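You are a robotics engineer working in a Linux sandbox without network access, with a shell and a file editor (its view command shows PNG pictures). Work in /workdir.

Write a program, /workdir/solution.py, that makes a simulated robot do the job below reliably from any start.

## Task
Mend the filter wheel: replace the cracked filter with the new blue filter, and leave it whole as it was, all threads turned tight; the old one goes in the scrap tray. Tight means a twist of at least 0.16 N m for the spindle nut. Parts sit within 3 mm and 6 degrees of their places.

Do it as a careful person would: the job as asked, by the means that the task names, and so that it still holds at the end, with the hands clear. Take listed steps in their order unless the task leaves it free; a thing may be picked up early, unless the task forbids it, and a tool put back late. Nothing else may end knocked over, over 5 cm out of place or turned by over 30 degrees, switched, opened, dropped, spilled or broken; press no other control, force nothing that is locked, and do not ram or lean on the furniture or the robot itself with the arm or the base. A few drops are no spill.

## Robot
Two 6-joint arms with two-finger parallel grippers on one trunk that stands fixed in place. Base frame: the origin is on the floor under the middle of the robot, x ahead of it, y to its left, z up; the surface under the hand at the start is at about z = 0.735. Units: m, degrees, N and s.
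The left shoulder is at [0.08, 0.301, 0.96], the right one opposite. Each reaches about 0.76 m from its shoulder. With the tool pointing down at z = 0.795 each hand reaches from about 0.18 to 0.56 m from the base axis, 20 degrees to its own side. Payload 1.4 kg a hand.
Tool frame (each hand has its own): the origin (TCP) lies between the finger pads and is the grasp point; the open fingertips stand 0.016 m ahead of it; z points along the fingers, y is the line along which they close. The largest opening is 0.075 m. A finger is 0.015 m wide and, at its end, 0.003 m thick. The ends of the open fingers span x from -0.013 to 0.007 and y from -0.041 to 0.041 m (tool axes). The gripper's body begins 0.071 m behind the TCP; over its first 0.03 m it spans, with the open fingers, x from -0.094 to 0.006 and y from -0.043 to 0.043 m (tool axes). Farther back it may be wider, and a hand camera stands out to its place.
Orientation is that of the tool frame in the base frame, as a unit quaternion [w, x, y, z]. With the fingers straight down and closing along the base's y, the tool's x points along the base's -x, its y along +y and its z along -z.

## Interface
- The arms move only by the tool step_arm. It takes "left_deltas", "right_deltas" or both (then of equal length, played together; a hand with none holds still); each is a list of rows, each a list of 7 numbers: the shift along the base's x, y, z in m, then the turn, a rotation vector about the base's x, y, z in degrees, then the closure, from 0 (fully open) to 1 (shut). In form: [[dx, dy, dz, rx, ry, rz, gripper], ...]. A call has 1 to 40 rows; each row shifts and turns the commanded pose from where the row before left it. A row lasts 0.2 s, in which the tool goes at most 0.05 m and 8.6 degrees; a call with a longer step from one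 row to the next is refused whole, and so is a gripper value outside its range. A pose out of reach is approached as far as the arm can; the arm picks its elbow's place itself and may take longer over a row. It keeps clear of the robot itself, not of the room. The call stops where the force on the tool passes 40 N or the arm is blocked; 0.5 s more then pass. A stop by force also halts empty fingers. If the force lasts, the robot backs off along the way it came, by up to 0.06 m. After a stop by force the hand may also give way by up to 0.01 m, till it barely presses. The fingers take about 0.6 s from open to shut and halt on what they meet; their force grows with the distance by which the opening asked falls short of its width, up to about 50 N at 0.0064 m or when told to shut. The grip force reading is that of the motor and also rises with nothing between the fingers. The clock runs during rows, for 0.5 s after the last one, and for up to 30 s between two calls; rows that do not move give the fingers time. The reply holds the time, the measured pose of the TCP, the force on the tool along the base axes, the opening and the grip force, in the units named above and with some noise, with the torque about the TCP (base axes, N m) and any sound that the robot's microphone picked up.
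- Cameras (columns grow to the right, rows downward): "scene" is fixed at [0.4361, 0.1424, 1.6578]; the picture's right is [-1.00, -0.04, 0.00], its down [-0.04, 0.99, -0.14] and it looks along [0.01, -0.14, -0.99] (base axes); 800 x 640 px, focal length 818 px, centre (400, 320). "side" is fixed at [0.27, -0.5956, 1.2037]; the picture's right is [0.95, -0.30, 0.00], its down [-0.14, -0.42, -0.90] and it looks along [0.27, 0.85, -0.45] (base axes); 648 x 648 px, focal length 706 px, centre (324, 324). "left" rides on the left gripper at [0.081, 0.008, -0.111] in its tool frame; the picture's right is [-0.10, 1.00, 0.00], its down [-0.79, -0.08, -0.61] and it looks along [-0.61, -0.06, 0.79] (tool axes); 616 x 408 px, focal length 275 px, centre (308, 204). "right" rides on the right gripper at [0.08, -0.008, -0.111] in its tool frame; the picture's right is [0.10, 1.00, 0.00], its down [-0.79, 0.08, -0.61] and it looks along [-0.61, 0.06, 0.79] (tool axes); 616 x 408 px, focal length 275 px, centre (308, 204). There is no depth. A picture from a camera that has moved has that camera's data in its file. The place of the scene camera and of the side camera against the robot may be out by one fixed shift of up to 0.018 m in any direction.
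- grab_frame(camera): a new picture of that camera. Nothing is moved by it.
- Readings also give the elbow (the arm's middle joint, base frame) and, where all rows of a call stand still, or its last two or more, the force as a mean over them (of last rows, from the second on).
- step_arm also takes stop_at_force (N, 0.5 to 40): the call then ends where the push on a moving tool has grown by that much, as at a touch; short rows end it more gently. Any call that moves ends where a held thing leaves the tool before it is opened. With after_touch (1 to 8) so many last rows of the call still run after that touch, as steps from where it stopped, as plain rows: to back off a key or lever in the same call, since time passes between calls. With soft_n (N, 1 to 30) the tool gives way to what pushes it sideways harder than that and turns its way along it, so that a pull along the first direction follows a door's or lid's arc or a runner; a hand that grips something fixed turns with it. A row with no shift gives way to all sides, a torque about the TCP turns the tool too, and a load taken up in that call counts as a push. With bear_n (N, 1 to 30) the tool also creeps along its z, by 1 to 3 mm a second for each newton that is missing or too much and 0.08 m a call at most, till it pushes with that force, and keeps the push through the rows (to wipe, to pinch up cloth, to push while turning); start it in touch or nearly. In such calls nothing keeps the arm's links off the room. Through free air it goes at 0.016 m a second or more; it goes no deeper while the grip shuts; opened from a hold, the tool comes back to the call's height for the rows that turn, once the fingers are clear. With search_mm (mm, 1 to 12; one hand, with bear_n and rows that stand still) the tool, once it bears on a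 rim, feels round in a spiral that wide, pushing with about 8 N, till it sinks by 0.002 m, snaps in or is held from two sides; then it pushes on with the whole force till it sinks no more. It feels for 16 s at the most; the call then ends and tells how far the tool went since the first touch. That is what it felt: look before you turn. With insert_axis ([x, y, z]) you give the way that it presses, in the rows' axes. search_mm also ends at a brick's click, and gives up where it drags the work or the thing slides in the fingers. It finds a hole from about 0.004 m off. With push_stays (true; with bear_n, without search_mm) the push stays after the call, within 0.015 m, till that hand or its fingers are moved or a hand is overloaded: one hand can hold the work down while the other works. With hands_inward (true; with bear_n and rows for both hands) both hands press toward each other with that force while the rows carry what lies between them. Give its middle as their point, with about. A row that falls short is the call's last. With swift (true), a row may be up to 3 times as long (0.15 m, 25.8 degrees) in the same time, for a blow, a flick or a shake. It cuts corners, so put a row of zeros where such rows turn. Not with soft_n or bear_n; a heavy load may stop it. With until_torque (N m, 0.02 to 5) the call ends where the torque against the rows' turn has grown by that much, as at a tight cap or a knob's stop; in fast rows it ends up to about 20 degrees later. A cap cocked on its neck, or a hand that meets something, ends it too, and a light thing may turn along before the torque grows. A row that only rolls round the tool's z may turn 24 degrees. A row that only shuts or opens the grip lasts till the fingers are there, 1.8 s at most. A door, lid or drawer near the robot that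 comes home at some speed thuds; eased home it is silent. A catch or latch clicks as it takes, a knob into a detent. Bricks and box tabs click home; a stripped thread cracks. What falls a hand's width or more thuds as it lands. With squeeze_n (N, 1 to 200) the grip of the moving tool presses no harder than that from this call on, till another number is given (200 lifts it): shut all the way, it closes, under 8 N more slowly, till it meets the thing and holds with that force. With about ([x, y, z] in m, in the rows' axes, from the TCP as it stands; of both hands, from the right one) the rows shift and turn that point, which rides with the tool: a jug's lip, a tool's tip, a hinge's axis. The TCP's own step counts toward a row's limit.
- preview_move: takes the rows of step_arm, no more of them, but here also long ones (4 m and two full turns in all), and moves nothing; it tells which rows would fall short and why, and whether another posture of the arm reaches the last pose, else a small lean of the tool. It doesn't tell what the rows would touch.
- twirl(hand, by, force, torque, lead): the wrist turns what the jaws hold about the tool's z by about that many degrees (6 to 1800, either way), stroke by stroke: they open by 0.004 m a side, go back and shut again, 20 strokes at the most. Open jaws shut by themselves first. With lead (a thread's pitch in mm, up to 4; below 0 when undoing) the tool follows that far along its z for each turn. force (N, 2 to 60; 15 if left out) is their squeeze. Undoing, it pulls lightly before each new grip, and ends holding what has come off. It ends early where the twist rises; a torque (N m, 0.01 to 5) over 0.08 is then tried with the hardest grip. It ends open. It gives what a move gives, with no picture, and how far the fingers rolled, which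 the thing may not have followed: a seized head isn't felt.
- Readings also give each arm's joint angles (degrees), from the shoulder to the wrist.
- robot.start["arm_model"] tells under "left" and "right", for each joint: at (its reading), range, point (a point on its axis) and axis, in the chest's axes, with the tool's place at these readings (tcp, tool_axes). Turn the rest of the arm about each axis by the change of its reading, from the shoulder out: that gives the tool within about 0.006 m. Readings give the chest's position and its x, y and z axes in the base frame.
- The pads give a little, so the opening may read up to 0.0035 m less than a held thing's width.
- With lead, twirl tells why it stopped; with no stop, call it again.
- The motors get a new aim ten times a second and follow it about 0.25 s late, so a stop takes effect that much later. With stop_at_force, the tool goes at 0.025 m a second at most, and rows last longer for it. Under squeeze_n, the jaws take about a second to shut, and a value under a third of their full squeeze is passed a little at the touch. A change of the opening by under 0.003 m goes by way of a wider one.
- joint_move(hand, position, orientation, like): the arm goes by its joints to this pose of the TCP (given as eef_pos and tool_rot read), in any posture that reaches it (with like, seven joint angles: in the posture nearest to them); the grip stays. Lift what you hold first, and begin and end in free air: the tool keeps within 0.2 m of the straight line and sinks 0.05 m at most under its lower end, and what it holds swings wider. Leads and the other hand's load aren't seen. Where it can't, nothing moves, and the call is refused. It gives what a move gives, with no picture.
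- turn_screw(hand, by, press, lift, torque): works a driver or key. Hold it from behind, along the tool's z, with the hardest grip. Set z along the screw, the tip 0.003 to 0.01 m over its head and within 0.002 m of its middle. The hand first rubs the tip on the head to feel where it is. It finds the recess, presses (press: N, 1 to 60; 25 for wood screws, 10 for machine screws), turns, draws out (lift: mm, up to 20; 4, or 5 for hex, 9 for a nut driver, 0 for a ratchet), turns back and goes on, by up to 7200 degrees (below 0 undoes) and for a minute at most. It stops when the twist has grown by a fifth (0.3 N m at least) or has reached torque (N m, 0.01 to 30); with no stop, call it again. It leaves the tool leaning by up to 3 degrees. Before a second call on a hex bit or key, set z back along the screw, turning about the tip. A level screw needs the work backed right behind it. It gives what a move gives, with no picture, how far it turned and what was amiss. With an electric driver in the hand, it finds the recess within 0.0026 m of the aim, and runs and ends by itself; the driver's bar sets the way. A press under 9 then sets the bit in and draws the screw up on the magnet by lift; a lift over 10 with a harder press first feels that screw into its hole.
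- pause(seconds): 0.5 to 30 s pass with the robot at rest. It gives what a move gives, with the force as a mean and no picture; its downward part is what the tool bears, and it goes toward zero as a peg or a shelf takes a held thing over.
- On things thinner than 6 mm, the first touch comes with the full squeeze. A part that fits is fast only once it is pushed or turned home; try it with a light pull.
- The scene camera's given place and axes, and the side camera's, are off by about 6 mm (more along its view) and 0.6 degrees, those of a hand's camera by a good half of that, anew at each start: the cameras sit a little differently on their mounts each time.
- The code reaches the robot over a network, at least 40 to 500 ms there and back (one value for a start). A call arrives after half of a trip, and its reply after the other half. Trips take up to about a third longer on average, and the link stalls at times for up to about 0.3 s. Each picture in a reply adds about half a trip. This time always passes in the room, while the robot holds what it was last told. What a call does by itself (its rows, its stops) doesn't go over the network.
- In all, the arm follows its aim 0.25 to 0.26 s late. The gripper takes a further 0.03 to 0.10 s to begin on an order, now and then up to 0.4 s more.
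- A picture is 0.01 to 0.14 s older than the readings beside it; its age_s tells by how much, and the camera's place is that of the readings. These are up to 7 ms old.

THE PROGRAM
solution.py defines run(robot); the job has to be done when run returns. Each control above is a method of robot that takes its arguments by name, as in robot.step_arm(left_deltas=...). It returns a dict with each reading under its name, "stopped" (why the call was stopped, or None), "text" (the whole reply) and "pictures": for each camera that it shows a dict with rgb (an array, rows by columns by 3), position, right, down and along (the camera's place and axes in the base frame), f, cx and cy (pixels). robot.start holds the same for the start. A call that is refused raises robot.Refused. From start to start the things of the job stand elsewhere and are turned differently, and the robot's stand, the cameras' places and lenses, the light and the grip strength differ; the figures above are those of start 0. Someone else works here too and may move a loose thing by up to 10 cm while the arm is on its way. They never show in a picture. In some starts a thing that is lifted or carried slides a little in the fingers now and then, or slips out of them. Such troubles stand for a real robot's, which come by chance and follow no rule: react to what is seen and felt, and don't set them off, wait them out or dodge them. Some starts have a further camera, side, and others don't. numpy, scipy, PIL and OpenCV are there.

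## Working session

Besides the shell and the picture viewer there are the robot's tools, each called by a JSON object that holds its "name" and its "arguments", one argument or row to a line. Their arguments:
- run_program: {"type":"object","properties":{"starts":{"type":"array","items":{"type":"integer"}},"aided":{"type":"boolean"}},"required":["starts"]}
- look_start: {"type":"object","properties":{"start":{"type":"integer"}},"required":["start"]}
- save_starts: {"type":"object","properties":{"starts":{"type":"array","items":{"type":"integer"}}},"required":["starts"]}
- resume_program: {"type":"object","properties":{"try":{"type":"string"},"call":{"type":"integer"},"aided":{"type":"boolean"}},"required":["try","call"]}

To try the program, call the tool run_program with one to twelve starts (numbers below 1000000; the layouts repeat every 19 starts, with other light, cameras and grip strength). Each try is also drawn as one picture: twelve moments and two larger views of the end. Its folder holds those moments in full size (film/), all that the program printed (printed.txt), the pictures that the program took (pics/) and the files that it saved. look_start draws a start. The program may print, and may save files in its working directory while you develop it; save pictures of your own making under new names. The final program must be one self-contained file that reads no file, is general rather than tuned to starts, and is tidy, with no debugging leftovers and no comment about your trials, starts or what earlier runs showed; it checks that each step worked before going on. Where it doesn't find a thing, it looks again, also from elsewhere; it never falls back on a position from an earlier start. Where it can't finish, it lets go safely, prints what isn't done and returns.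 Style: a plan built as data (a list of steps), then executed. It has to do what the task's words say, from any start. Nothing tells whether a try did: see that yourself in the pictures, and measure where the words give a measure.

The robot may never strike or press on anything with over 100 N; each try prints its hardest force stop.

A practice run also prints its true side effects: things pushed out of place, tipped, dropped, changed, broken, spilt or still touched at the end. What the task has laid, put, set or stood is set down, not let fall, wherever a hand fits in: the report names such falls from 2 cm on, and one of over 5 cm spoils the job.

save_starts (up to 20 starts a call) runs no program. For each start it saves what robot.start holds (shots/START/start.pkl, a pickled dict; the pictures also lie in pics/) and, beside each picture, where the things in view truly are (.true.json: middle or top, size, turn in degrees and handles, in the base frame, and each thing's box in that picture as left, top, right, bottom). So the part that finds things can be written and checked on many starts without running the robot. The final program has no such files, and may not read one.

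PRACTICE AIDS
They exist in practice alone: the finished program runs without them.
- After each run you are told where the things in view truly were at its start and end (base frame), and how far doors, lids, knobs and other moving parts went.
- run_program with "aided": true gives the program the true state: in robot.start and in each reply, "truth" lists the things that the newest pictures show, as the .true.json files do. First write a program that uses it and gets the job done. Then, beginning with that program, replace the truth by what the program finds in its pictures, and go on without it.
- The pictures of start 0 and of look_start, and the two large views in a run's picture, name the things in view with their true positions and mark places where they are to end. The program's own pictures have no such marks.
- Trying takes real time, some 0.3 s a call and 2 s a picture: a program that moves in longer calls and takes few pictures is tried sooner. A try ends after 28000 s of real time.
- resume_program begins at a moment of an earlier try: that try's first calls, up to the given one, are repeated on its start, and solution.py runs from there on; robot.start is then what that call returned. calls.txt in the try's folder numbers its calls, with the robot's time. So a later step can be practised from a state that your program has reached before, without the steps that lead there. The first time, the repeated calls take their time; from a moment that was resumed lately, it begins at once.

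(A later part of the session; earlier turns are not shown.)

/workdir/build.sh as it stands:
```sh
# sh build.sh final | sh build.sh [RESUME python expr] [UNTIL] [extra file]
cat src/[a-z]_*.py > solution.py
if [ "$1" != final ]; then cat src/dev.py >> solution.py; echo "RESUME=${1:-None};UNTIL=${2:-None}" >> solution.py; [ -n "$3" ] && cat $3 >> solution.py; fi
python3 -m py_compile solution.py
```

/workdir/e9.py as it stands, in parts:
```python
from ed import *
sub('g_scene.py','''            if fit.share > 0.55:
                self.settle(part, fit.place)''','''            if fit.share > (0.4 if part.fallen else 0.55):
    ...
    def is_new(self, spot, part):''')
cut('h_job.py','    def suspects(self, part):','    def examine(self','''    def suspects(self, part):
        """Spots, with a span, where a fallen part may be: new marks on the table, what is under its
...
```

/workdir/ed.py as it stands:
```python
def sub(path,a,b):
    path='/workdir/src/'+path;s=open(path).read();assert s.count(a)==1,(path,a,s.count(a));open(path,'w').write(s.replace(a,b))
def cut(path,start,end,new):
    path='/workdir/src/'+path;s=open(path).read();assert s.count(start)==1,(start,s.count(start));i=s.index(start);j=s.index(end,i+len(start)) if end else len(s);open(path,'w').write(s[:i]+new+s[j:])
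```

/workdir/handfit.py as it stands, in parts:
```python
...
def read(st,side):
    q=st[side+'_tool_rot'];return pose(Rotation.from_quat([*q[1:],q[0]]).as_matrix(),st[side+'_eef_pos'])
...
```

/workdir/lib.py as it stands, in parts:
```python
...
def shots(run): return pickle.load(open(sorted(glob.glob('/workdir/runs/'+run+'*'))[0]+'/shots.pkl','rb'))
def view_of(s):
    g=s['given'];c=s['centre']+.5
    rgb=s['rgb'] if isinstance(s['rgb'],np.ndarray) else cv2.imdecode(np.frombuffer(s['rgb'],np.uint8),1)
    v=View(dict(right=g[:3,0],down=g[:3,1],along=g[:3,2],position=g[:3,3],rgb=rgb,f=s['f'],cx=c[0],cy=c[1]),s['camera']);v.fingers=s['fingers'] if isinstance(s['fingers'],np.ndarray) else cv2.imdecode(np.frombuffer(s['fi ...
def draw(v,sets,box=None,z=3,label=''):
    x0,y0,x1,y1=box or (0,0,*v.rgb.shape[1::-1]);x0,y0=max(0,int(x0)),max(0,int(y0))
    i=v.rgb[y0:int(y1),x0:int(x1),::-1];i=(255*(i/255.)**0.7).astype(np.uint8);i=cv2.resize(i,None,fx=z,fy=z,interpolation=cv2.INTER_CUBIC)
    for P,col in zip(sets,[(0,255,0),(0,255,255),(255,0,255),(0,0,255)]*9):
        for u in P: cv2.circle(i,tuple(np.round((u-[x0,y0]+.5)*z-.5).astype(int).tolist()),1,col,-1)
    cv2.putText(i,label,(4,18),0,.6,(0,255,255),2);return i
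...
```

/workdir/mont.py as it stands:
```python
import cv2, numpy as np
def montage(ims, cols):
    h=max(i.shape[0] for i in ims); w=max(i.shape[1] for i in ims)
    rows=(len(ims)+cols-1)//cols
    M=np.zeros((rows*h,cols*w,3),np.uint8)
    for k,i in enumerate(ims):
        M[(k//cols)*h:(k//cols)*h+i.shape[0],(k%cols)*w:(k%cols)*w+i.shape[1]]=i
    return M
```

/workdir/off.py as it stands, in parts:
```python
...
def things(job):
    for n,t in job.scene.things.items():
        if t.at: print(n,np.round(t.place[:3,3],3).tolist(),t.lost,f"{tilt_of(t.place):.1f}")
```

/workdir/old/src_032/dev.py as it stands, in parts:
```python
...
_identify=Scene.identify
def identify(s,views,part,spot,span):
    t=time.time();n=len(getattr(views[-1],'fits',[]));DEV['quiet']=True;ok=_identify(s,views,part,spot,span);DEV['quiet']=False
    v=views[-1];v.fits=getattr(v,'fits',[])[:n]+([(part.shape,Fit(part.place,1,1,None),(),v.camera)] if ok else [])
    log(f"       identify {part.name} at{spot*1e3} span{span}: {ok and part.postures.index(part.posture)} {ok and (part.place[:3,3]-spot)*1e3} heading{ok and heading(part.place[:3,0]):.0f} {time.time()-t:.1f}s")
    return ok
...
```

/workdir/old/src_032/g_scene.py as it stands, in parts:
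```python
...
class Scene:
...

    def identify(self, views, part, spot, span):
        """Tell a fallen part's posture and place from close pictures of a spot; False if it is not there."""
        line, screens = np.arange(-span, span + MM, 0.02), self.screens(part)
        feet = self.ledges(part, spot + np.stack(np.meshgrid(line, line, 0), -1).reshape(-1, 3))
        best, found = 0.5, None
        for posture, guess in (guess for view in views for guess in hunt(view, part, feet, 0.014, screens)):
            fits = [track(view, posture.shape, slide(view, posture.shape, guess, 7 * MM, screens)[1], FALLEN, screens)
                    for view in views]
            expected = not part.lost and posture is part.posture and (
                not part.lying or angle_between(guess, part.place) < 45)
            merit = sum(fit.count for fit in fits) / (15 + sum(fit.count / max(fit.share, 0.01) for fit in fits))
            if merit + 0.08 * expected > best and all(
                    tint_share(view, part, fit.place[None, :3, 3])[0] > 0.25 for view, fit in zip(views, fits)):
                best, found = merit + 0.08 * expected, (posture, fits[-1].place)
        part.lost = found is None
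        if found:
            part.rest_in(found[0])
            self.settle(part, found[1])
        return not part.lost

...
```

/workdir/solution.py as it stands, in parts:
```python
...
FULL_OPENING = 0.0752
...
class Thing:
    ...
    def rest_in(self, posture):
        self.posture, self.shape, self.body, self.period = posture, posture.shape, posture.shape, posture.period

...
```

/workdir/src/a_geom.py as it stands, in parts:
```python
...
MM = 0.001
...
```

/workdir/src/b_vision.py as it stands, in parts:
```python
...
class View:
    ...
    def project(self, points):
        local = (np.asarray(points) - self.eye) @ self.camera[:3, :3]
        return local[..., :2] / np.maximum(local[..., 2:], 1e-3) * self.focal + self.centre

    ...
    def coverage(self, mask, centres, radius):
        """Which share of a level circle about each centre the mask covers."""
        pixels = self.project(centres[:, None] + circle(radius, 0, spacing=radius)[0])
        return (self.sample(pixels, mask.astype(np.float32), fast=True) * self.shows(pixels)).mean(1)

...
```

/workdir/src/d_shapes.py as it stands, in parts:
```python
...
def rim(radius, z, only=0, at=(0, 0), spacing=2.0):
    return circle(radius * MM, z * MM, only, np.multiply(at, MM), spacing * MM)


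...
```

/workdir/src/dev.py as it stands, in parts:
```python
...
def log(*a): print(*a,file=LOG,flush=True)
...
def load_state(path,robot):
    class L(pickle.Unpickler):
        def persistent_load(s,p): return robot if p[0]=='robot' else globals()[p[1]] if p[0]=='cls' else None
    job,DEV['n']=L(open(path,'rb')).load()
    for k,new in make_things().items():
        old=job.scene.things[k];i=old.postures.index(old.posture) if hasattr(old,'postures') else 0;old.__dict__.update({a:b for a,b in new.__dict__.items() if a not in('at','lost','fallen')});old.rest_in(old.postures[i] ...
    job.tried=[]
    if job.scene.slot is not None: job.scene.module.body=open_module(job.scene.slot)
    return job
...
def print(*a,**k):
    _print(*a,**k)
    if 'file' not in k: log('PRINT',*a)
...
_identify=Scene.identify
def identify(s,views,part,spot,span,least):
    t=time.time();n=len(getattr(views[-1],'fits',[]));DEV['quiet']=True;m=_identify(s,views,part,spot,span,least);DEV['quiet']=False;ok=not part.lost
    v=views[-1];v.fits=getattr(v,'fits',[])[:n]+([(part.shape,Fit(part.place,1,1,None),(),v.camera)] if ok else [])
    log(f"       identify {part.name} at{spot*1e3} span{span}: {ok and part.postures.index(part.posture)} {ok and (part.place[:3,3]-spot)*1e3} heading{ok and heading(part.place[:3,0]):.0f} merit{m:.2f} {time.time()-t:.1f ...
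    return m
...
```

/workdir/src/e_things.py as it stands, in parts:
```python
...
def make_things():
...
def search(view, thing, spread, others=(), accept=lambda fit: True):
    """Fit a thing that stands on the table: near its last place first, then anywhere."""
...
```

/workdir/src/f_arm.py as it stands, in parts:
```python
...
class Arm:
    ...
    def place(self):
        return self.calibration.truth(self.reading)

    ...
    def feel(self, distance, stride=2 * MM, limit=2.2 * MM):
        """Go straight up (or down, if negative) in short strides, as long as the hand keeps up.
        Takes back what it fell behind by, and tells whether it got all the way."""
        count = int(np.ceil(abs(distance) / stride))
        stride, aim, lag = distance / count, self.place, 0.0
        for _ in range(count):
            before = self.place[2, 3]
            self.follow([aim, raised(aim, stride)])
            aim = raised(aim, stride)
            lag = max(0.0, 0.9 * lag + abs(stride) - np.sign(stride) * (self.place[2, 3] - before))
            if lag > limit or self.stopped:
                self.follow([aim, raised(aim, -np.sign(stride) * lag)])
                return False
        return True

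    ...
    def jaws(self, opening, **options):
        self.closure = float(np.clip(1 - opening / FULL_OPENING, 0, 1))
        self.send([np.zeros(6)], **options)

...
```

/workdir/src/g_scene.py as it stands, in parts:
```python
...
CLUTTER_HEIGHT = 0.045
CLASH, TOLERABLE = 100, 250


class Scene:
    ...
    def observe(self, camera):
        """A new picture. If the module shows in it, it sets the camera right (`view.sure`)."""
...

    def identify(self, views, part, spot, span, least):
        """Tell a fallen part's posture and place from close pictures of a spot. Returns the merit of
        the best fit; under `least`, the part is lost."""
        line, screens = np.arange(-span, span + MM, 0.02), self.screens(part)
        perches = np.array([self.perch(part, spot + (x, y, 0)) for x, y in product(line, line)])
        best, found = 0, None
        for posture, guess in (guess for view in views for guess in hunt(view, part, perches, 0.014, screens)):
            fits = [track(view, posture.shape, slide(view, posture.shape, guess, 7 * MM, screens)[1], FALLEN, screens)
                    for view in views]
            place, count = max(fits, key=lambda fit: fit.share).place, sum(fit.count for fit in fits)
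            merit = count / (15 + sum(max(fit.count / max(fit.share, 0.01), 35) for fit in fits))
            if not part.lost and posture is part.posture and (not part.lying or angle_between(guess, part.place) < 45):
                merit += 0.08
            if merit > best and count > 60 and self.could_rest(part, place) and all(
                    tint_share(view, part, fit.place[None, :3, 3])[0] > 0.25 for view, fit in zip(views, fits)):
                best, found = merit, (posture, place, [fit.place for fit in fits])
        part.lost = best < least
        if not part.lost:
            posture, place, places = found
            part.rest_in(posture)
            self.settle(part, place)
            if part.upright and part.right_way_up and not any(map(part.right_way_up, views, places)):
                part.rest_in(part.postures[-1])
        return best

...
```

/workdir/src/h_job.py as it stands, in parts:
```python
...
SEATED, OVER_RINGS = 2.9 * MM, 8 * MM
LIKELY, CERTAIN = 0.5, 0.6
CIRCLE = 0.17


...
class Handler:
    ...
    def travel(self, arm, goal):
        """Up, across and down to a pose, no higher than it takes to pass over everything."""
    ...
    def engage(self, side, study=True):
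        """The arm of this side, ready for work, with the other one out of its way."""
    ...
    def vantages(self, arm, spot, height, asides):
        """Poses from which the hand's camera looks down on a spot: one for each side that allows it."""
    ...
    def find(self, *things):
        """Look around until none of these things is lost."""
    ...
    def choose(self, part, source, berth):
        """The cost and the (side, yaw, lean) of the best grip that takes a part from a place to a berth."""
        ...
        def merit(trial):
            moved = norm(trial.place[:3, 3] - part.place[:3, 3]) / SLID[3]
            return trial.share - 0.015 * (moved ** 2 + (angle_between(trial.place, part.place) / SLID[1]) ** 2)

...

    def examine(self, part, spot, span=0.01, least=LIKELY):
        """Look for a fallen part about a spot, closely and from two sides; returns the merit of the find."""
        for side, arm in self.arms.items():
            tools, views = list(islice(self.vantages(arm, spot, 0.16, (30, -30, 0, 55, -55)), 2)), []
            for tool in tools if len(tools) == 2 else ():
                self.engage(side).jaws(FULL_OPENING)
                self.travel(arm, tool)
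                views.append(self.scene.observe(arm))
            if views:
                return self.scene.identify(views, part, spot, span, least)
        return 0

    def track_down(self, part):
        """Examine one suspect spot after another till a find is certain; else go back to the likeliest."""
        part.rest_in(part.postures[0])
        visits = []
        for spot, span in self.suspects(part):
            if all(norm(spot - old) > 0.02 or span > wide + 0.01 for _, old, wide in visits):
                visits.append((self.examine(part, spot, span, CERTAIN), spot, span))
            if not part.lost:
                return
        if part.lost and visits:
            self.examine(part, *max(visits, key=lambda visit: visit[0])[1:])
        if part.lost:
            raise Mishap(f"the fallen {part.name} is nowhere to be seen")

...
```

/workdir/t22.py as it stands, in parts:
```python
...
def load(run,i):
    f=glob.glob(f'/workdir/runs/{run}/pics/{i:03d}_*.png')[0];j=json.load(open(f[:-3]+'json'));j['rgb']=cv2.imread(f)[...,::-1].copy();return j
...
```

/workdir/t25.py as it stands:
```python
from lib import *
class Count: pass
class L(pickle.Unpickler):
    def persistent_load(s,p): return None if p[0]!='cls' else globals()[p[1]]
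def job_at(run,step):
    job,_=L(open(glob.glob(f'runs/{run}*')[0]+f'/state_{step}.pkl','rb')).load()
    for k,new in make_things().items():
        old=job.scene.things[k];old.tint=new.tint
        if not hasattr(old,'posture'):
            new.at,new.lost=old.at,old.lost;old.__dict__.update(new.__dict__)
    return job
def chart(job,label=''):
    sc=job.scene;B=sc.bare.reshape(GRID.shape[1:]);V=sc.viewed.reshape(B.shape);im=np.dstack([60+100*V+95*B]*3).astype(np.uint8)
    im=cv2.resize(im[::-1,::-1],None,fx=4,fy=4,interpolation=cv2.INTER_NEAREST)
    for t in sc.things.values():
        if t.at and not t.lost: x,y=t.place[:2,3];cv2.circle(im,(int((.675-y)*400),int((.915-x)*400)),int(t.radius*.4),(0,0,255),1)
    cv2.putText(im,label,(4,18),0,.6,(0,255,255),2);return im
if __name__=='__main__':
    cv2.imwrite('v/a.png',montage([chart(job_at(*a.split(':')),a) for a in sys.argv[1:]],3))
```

```bash
cd /workdir && cat > t51.py <<'E'
from lib import *
import re
ims=[];R=[]
for d in sorted(glob.glob('runs/055*')):
    L=open(d+'/log.txt').read().split('\n');S=pickle.load(open(d+'/shots.pkl','rb'));look=0
    for l in L:
        m=re.search(r'look#(\d+)',l)
        if m: look=int(m[1])
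        m=re.search(r'identify (.*) at\[(.*?)\] span.*: (\w+) (False|\[.*?\]).*merit([\d.]+)',l)
        if m:
            spot=np.array(m[2].split(),float)*MM+(0 if m[4]=='False' else np.array(m[4][1:-1].split(),float)*MM);part=make_things()[m[1]];sh=[]
            for k in(look-1,look):
                v=view_of(S[k]);sh.append(v.coverage(v.table,spot+rim(part.radius+22,0)[0],2*MM).mean())
            R.append((d[-3:],m[1],np.round(spot[:2]*1e3),m[3],m[5],np.round(sh,2)))
            if float(m[5])>.45 and d[-3:] in('322','324') and 'nut' in m[1] and len(ims)<18:
                c=v.project(spot);ims.append(cv2.resize(draw(v,[],(c[0]-60,c[1]-60,c[0]+60,c[1]+60),2,f"{d[-3:]} {m[5]} {np.mean(sh):.2f}"),(200,200)))
for r in R:
    if float(r[4])>.45: print(*r)
cv2.imwrite('v/a.png',montage(ims,6))
E
python3 t51.py | awk '!s[$1 $2 $3 substr($4,1,3)]++' | cut -c1-70 | head -70
```

```text
322 baffle ring [358. 297.] 2 0.84 [0.93 0.98]
322 baffle ring [367. 295.] 1 0.70 [0.95 0.96]
322 wheel cover [509. 371.] 0 0.92 [0.65 0.64]
322 spindle nut [385. 281.] False 0.59 [1.   0.99]
322 spindle nut [408. 189.] 0 0.64 [0.04 0.  ]
322 spindle nut [413. 195.] 0 0.77 [0.15 0.  ]
324 belt pulley [323. 280.] 0 0.91 [1.   0.97]
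324 wheel cover [467. 364.] 0 0.88 [0.43 0.43]
324 spindle nut [376. 345.] False 0.56 [0.97 0.99]
324 spindle nut [535. 173.] False 0.49 [0.64 0.  ]
324 spindle nut [464. 124.] False 0.60 [0. 0.]
324 spindle nut [751. 210.] False 0.57 [0.51 0.52]
324 spindle nut [707. 468.] False 0.50 [0.69 0.68]
324 spindle nut [744. 131.] False 0.50 [0.58 0.56]
325 spindle nut [421. 278.] 0 0.64 [0.83 0.79]
325 new filter [458. -55.] 2 0.73 [0.47 0.53]
325 new filter [324. 160.] 2 0.78 [1. 1.]
327 belt pulley [303. 304.] 0 0.91 [0.99 0.99]
327 baffle ring [427. 400.] 0 0.82 [1. 1.]
327 spindle nut [383. 288.] 2 0.71 [1. 1.]
327 spindle nut [391. 276.] 1 0.67 [0.96 1.  ]
330 spindle nut [492. 234.] 0 0.86 [0.09 0.  ]
330 spindle nut [361. 361.] 0 0.89 [0.99 1.  ]
330 wheel cover [308. 482.] 0 0.90 [0.44 0.42]
335 cracked filter [419.  15.] 0 0.70 [0.99 0.96]
335 baffle ring [437. 360.] 0 0.78 [1.   0.99]
336 belt pulley [456. 294.] 0 0.90 [0. 0.]
336 belt pulley [309. 294.] 0 0.97 [1. 1.]
336 wheel cover [402. 400.] 0 0.90 [0.29 0.1 ]
336 wheel cover [359. 501.] 0 1.00 [0.65 0.65]
337 belt pulley [438. 441.] 0 0.85 [0.7  0.63]
337 wheel cover [421. 487.] 0 0.92 [0.38 0.25]
337 wheel cover [409. 582.] 0 0.99 [0.67 0.66]
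338 belt pulley [310. 376.] 0 0.91 [1. 1.]
338 baffle ring [326. 277.] 2 0.73 [0.52 0.54]
338 baffle ring [446. 460.] 2 0.79 [1.   0.91]
338 baffle ring [450. 457.] 1 0.81 [0.95 0.88]
339 belt pulley [372. 285.] 0 0.93 [0.94 0.88]
339 new filter [602.  48.] 2 0.84 [0.61 0.58]
339 new filter [343. 124.] 2 0.81 [0.99 1.  ]
339 new filter [336. 124.] 1 0.78 [0.99 1.  ]
340 cracked filter [ 697. -185.] False 0.48 [0.61 0.69]
341 belt pulley [333. 304.] 0 0.91 [0.97 0.95]
341 cracked filter [396. 115.] 0 0.66 [0.14 0.44]
341 cracked filter [380. 349.] 0 0.81 [1.   0.99]
```

View /workdir/v/a.png

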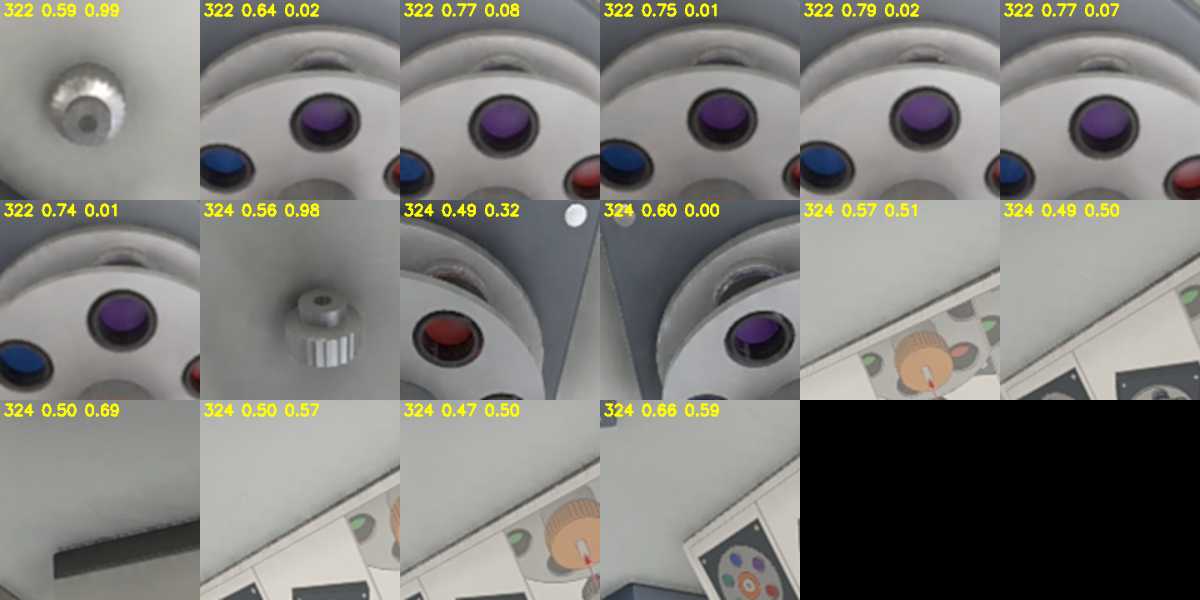

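```bash
cd /workdir && sed -n '/def note/,/^$/p' src/f_arm.py; cat > t52.py <<'E'
import glob,re,numpy as np
seqs=[]
for f in glob.glob('runs/04[79]*/log.txt')+glob.glob('runs/05[145]*/log.txt'):
    cur=[]
    for l in open(f):
        m=re.search(r' feel n1 cmd\[(.*?)\] got\[(.*?)\].* F\[(.*?)\]',l)
        if m and float(m[1].split()[2])<-1: cur.append((float(m[2].split()[2]),float(m[3].split()[2])))
        elif cur: seqs.append((f[5:17],np.array(cur)));cur=[]
peak=np.array([s[:,1].max() for _,s in seqs]);print(len(seqs),np.percentile(peak,[10,50,90,97,99,100]))
for lim in(15,18,22):
    more=[round(-s[np.argmax(s[:,1]>lim)+1:,0].sum(),1) for _,s in seqs if (s[:-1,1]>lim).any()]
    print(lim,len(more),sorted(more)[-25:])
E
python3 t52.py | sed 's/np.float64//g'
```

```text
    def note(self, reply):
        w, x, y, z = reply[self.side + "_tool_rot"]
        self.reading = pose(Rotation.from_quat([x, y, z, w]).as_matrix(), reply[self.side + "_eef_pos"])
        self.opening = reply[self.side + "_grip_width"]
        self.twist = reply[self.side + "_wrist_torque"][2]
        self.stopped = reply.get("stopped")

1384 [-0.5    4.3   11.57  17.451 20.834 34.2  ]
15 9 [(0.1), (0.5), (0.7), (0.9), (1.2), (1.9), (2.9), (3.2), (15.7)]
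18 5 [(0.5), (1.1), (1.9), (2.9), (15.7)]
22 3 [(-1.8), (0.9), (12.8)]
```

```bash
cd /workdir && cat > e11.py <<'E'
from ed import *
sub('f_arm.py','''        self.twist = reply[self.side + "_wrist_torque"][2]
''','''        self.push, self.twist = reply[self.side + "_wrist_force"][2], reply[self.side + "_wrist_torque"][2]
''')
sub('f_arm.py','if lag > limit or self.stopped:','if lag > limit or self.stopped or stride < 0 and self.push > FIRM_TOUCH:')
sub('g_scene.py','''            if not part.lost and posture is part.posture and''','''            around = place[:3, 3] + rim(part.radius + 22, 0, spacing=6)[0]
            merit += 0.15 * np.mean([view.coverage(view.table, around, 2 * MM) for view in views]) ** 4
            if not part.lost and posture is part.posture and''')
sub('g_scene.py','''Returns the merit of
        the best fit; under `least`, the part is lost."""''','''Returns the merit of
        the best fit, which is greater with bare table all round; if that is too low, the part is lost."""''')
sub('g_scene.py','def identify(self, views, part, spot, span, least):','def identify(self, views, part, spot, span):')
sub('g_scene.py','part.lost = best < least','part.lost = best < LIKELY')
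sub('g_scene.py','CLASH, TOLERABLE = 100, 250\n','CLASH, TOLERABLE = 100, 250      # costs of a grip\nLIKELY, CERTAIN = 0.52, 0.67      # merits of a find\n')
sub('h_job.py','LIKELY, CERTAIN = 0.5, 0.6\n','')
sub('h_job.py','''                return self.scene.identify(views, part, spot, span, least)
''','''                merit = self.scene.identify(views, part, spot, span)
                if not part.lost and part.base is None and self.choose(part, part.at, part.at)[0] > TOLERABLE:
                    merit -= 0.2
                part.lost = merit < least
                return merit
''')
sub('h_job.py','''closely and from two sides; returns the merit of the find."""''','''closely and from two sides; returns the merit of the find.
        What no grip would take is more likely something else."""''')
sub('dev.py','def identify(s,views,part,spot,span,least):','def identify(s,views,part,spot,span):')
sub('dev.py','_identify(s,views,part,spot,span,least)','_identify(s,views,part,spot,span)')
E
python3 e11.py; sed -n 1,22p src/f_arm.py
```

```text
# ---------------------------------------------------------------- cameras and arms

class Mishap(Exception):
    """A step went wrong in a way that another attempt may mend."""


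class FixedCamera:
    def __init__(self, robot, name):
        self.robot, self.name, self.camera = robot, name, None

    @property
    def aligned(self):
        return self.camera is not None

    def faces(self, view, place):
        return True

    def look(self):
        return View(self.robot.grab_frame(camera=self.name)["pictures"][self.name], self.camera)
```

```bash
cd /workdir && cat > e12.py <<'E'
from ed import *
sub('f_arm.py','''cameras and arms

class Mishap''','''cameras and arms

FIRM_TOUCH = 25      # N, more than the joints' friction alone shows


class Mishap''')
cut('h_job.py','    def examine(self','    def track_down','''    def close_ups(self, spot):
        """Two close pictures of a spot, from different sides; none if no hand gets there."""
        for side, arm in self.arms.items():
            tools = list(islice(self.vantages(arm, spot, 0.16, (30, -30, 0, 55, -55)), 2))
            if len(tools) == 2:
                for tool in tools:
                    self.engage(side).jaws(FULL_OPENING)
                    self.travel(arm, tool)
                    yield self.scene.observe(arm)
                return

    def examine(self, part, spot, span=0.01, least=LIKELY):
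        """Look for a fallen part about a spot; returns the merit of the find, and under `least` the part
        is lost. What no grip would take is more likely something else."""
        views, at, posture = list(self.close_ups(spot)), part.at, part.posture
        if not views:
            return 0
        merit = self.scene.identify(views, part, spot, span)
        if merit > LIKELY and part.base is None and self.choose(part, part.at, part.at)[0] > TOLERABLE:
            merit -= 0.2
        if merit < least:
            part.at, part.lost = at, True
            part.rest_in(posture)
        return merit

''')
sub('g_scene.py','''Returns the merit of
        the best fit, which is greater with bare table all round; if that is too low, the part is lost."""''','''Returns the merit of
        the best fit, which is greater with bare table all round."""''')
sub('g_scene.py','''        part.lost = best < LIKELY
        if not part.lost:
''','''        if found:
''')
sub('g_scene.py','CLASH, TOLERABLE = 100, 250      # costs of a grip\nLIKELY, CERTAIN = 0.52, 0.67      # merits of a find\n','CLASH, TOLERABLE = 100, 250      # costs of a grip\n')
sub('h_job.py','CIRCLE = 0.17\n','LIKELY, CERTAIN = 0.52, 0.67      # merits of a find\nCIRCLE = 0.17\n')
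E
python3 e12.py; sed -n '/def identify/,/def room/p' src/g_scene.py; sh build.sh final; awk 'length>120' solution.py; grep "STEP 11\|slipped" runs/055_start324/log.txt; grep -n "self.twist" src/f_arm.py; sh build.sh "('055_start324',11)" None x_drop2.py; echo "ATTEMPTS=8;DEV['planned']=True;DROPS[11]=0" >> solution.py; sed -i 's/    job.tried=\[\]/    job.tried=[]\n    for a in job.arms.values(): a.push=0/' src/dev.py
```

```text
    def identify(self, views, part, spot, span):
        """Tell a fallen part's posture and place from close pictures of a spot. Returns the merit of
        the best fit, which is greater with bare table all round."""
        line, screens = np.arange(-span, span + MM, 0.02), self.screens(part)
        perches = np.array([self.perch(part, spot + (x, y, 0)) for x, y in product(line, line)])
        best, found = 0, None
        for posture, guess in (guess for view in views for guess in hunt(view, part, perches, 0.014, screens)):
            fits = [track(view, posture.shape, slide(view, posture.shape, guess, 7 * MM, screens)[1], FALLEN, screens)
                    for view in views]
            place, count = max(fits, key=lambda fit: fit.share).place, sum(fit.count for fit in fits)
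            merit = count / (15 + sum(max(fit.count / max(fit.share, 0.01), 35) for fit in fits))
            around = place[:3, 3] + rim(part.radius + 22, 0, spacing=6)[0]
            merit += 0.15 * np.mean([view.coverage(view.table, around, 2 * MM) for view in views]) ** 4
            if not part.lost and posture is part.posture and (not part.lying or angle_between(guess, part.place) < 45):
                merit += 0.08
            if merit > best and count > 60 and self.could_rest(part, place) and all(
                    tint_share(view, part, fit.place[None, :3, 3])[0] > 0.25 for view, fit in zip(views, fits)):
                best, found = merit, (posture, place, [fit.place for fit in fits])
        if found:
            posture, place, places = found
            part.rest_in(posture)
            self.settle(part, place)
            if part.upright and part.right_way_up and not any(map(part.right_way_up, views, places)):
                part.rest_in(part.postures[-1])
        return best

    def room(self, ignoring=None):
PRINT set aside belt pulley: the belt pulley slipped out of the fingers
PRINT set aside wheel cover: the wheel cover slipped out of the fingers
STEP 11 fit spindle nut call 734 real 1371s
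PRINT fit spindle nut: the spindle nut slipped out of the fingers
46:        self.push, self.twist = reply[self.side + "_wrist_force"][2], reply[self.side + "_wrist_torque"][2]
```

```bash
cd /workdir && sh build.sh None None x_drop2.py; echo "ATTEMPTS=8;DROP_STEPS=[2,5,8,11];DROP_COUNT=3" >> solution.py; cat > t53.py <<'E'
from t25 import *
job=job_at('055_start324',11);sc=job.scene;S=shots('055_start324');part=sc.things['spindle nut']
for ks,spot in(((185,186),(376.16,345.02,735)),((209,210),(749.56,31.23,735))):
    part.lost=part.fallen=True;part.rest_in(part.postures[0])
    job.close_ups=lambda spot:[view_of(S[k]) for k in ks]
    print(job.examine(part,np.array(spot)*MM,.02,CERTAIN),part.lost,part.place[:3,3],part.postures.index(part.posture))
E
python3 t53.py
```

```text
0.7110859788111432 False [0.38 0.35 0.73] 1
0.48623544347400843 True [0.38 0.35 0.73] 0
```

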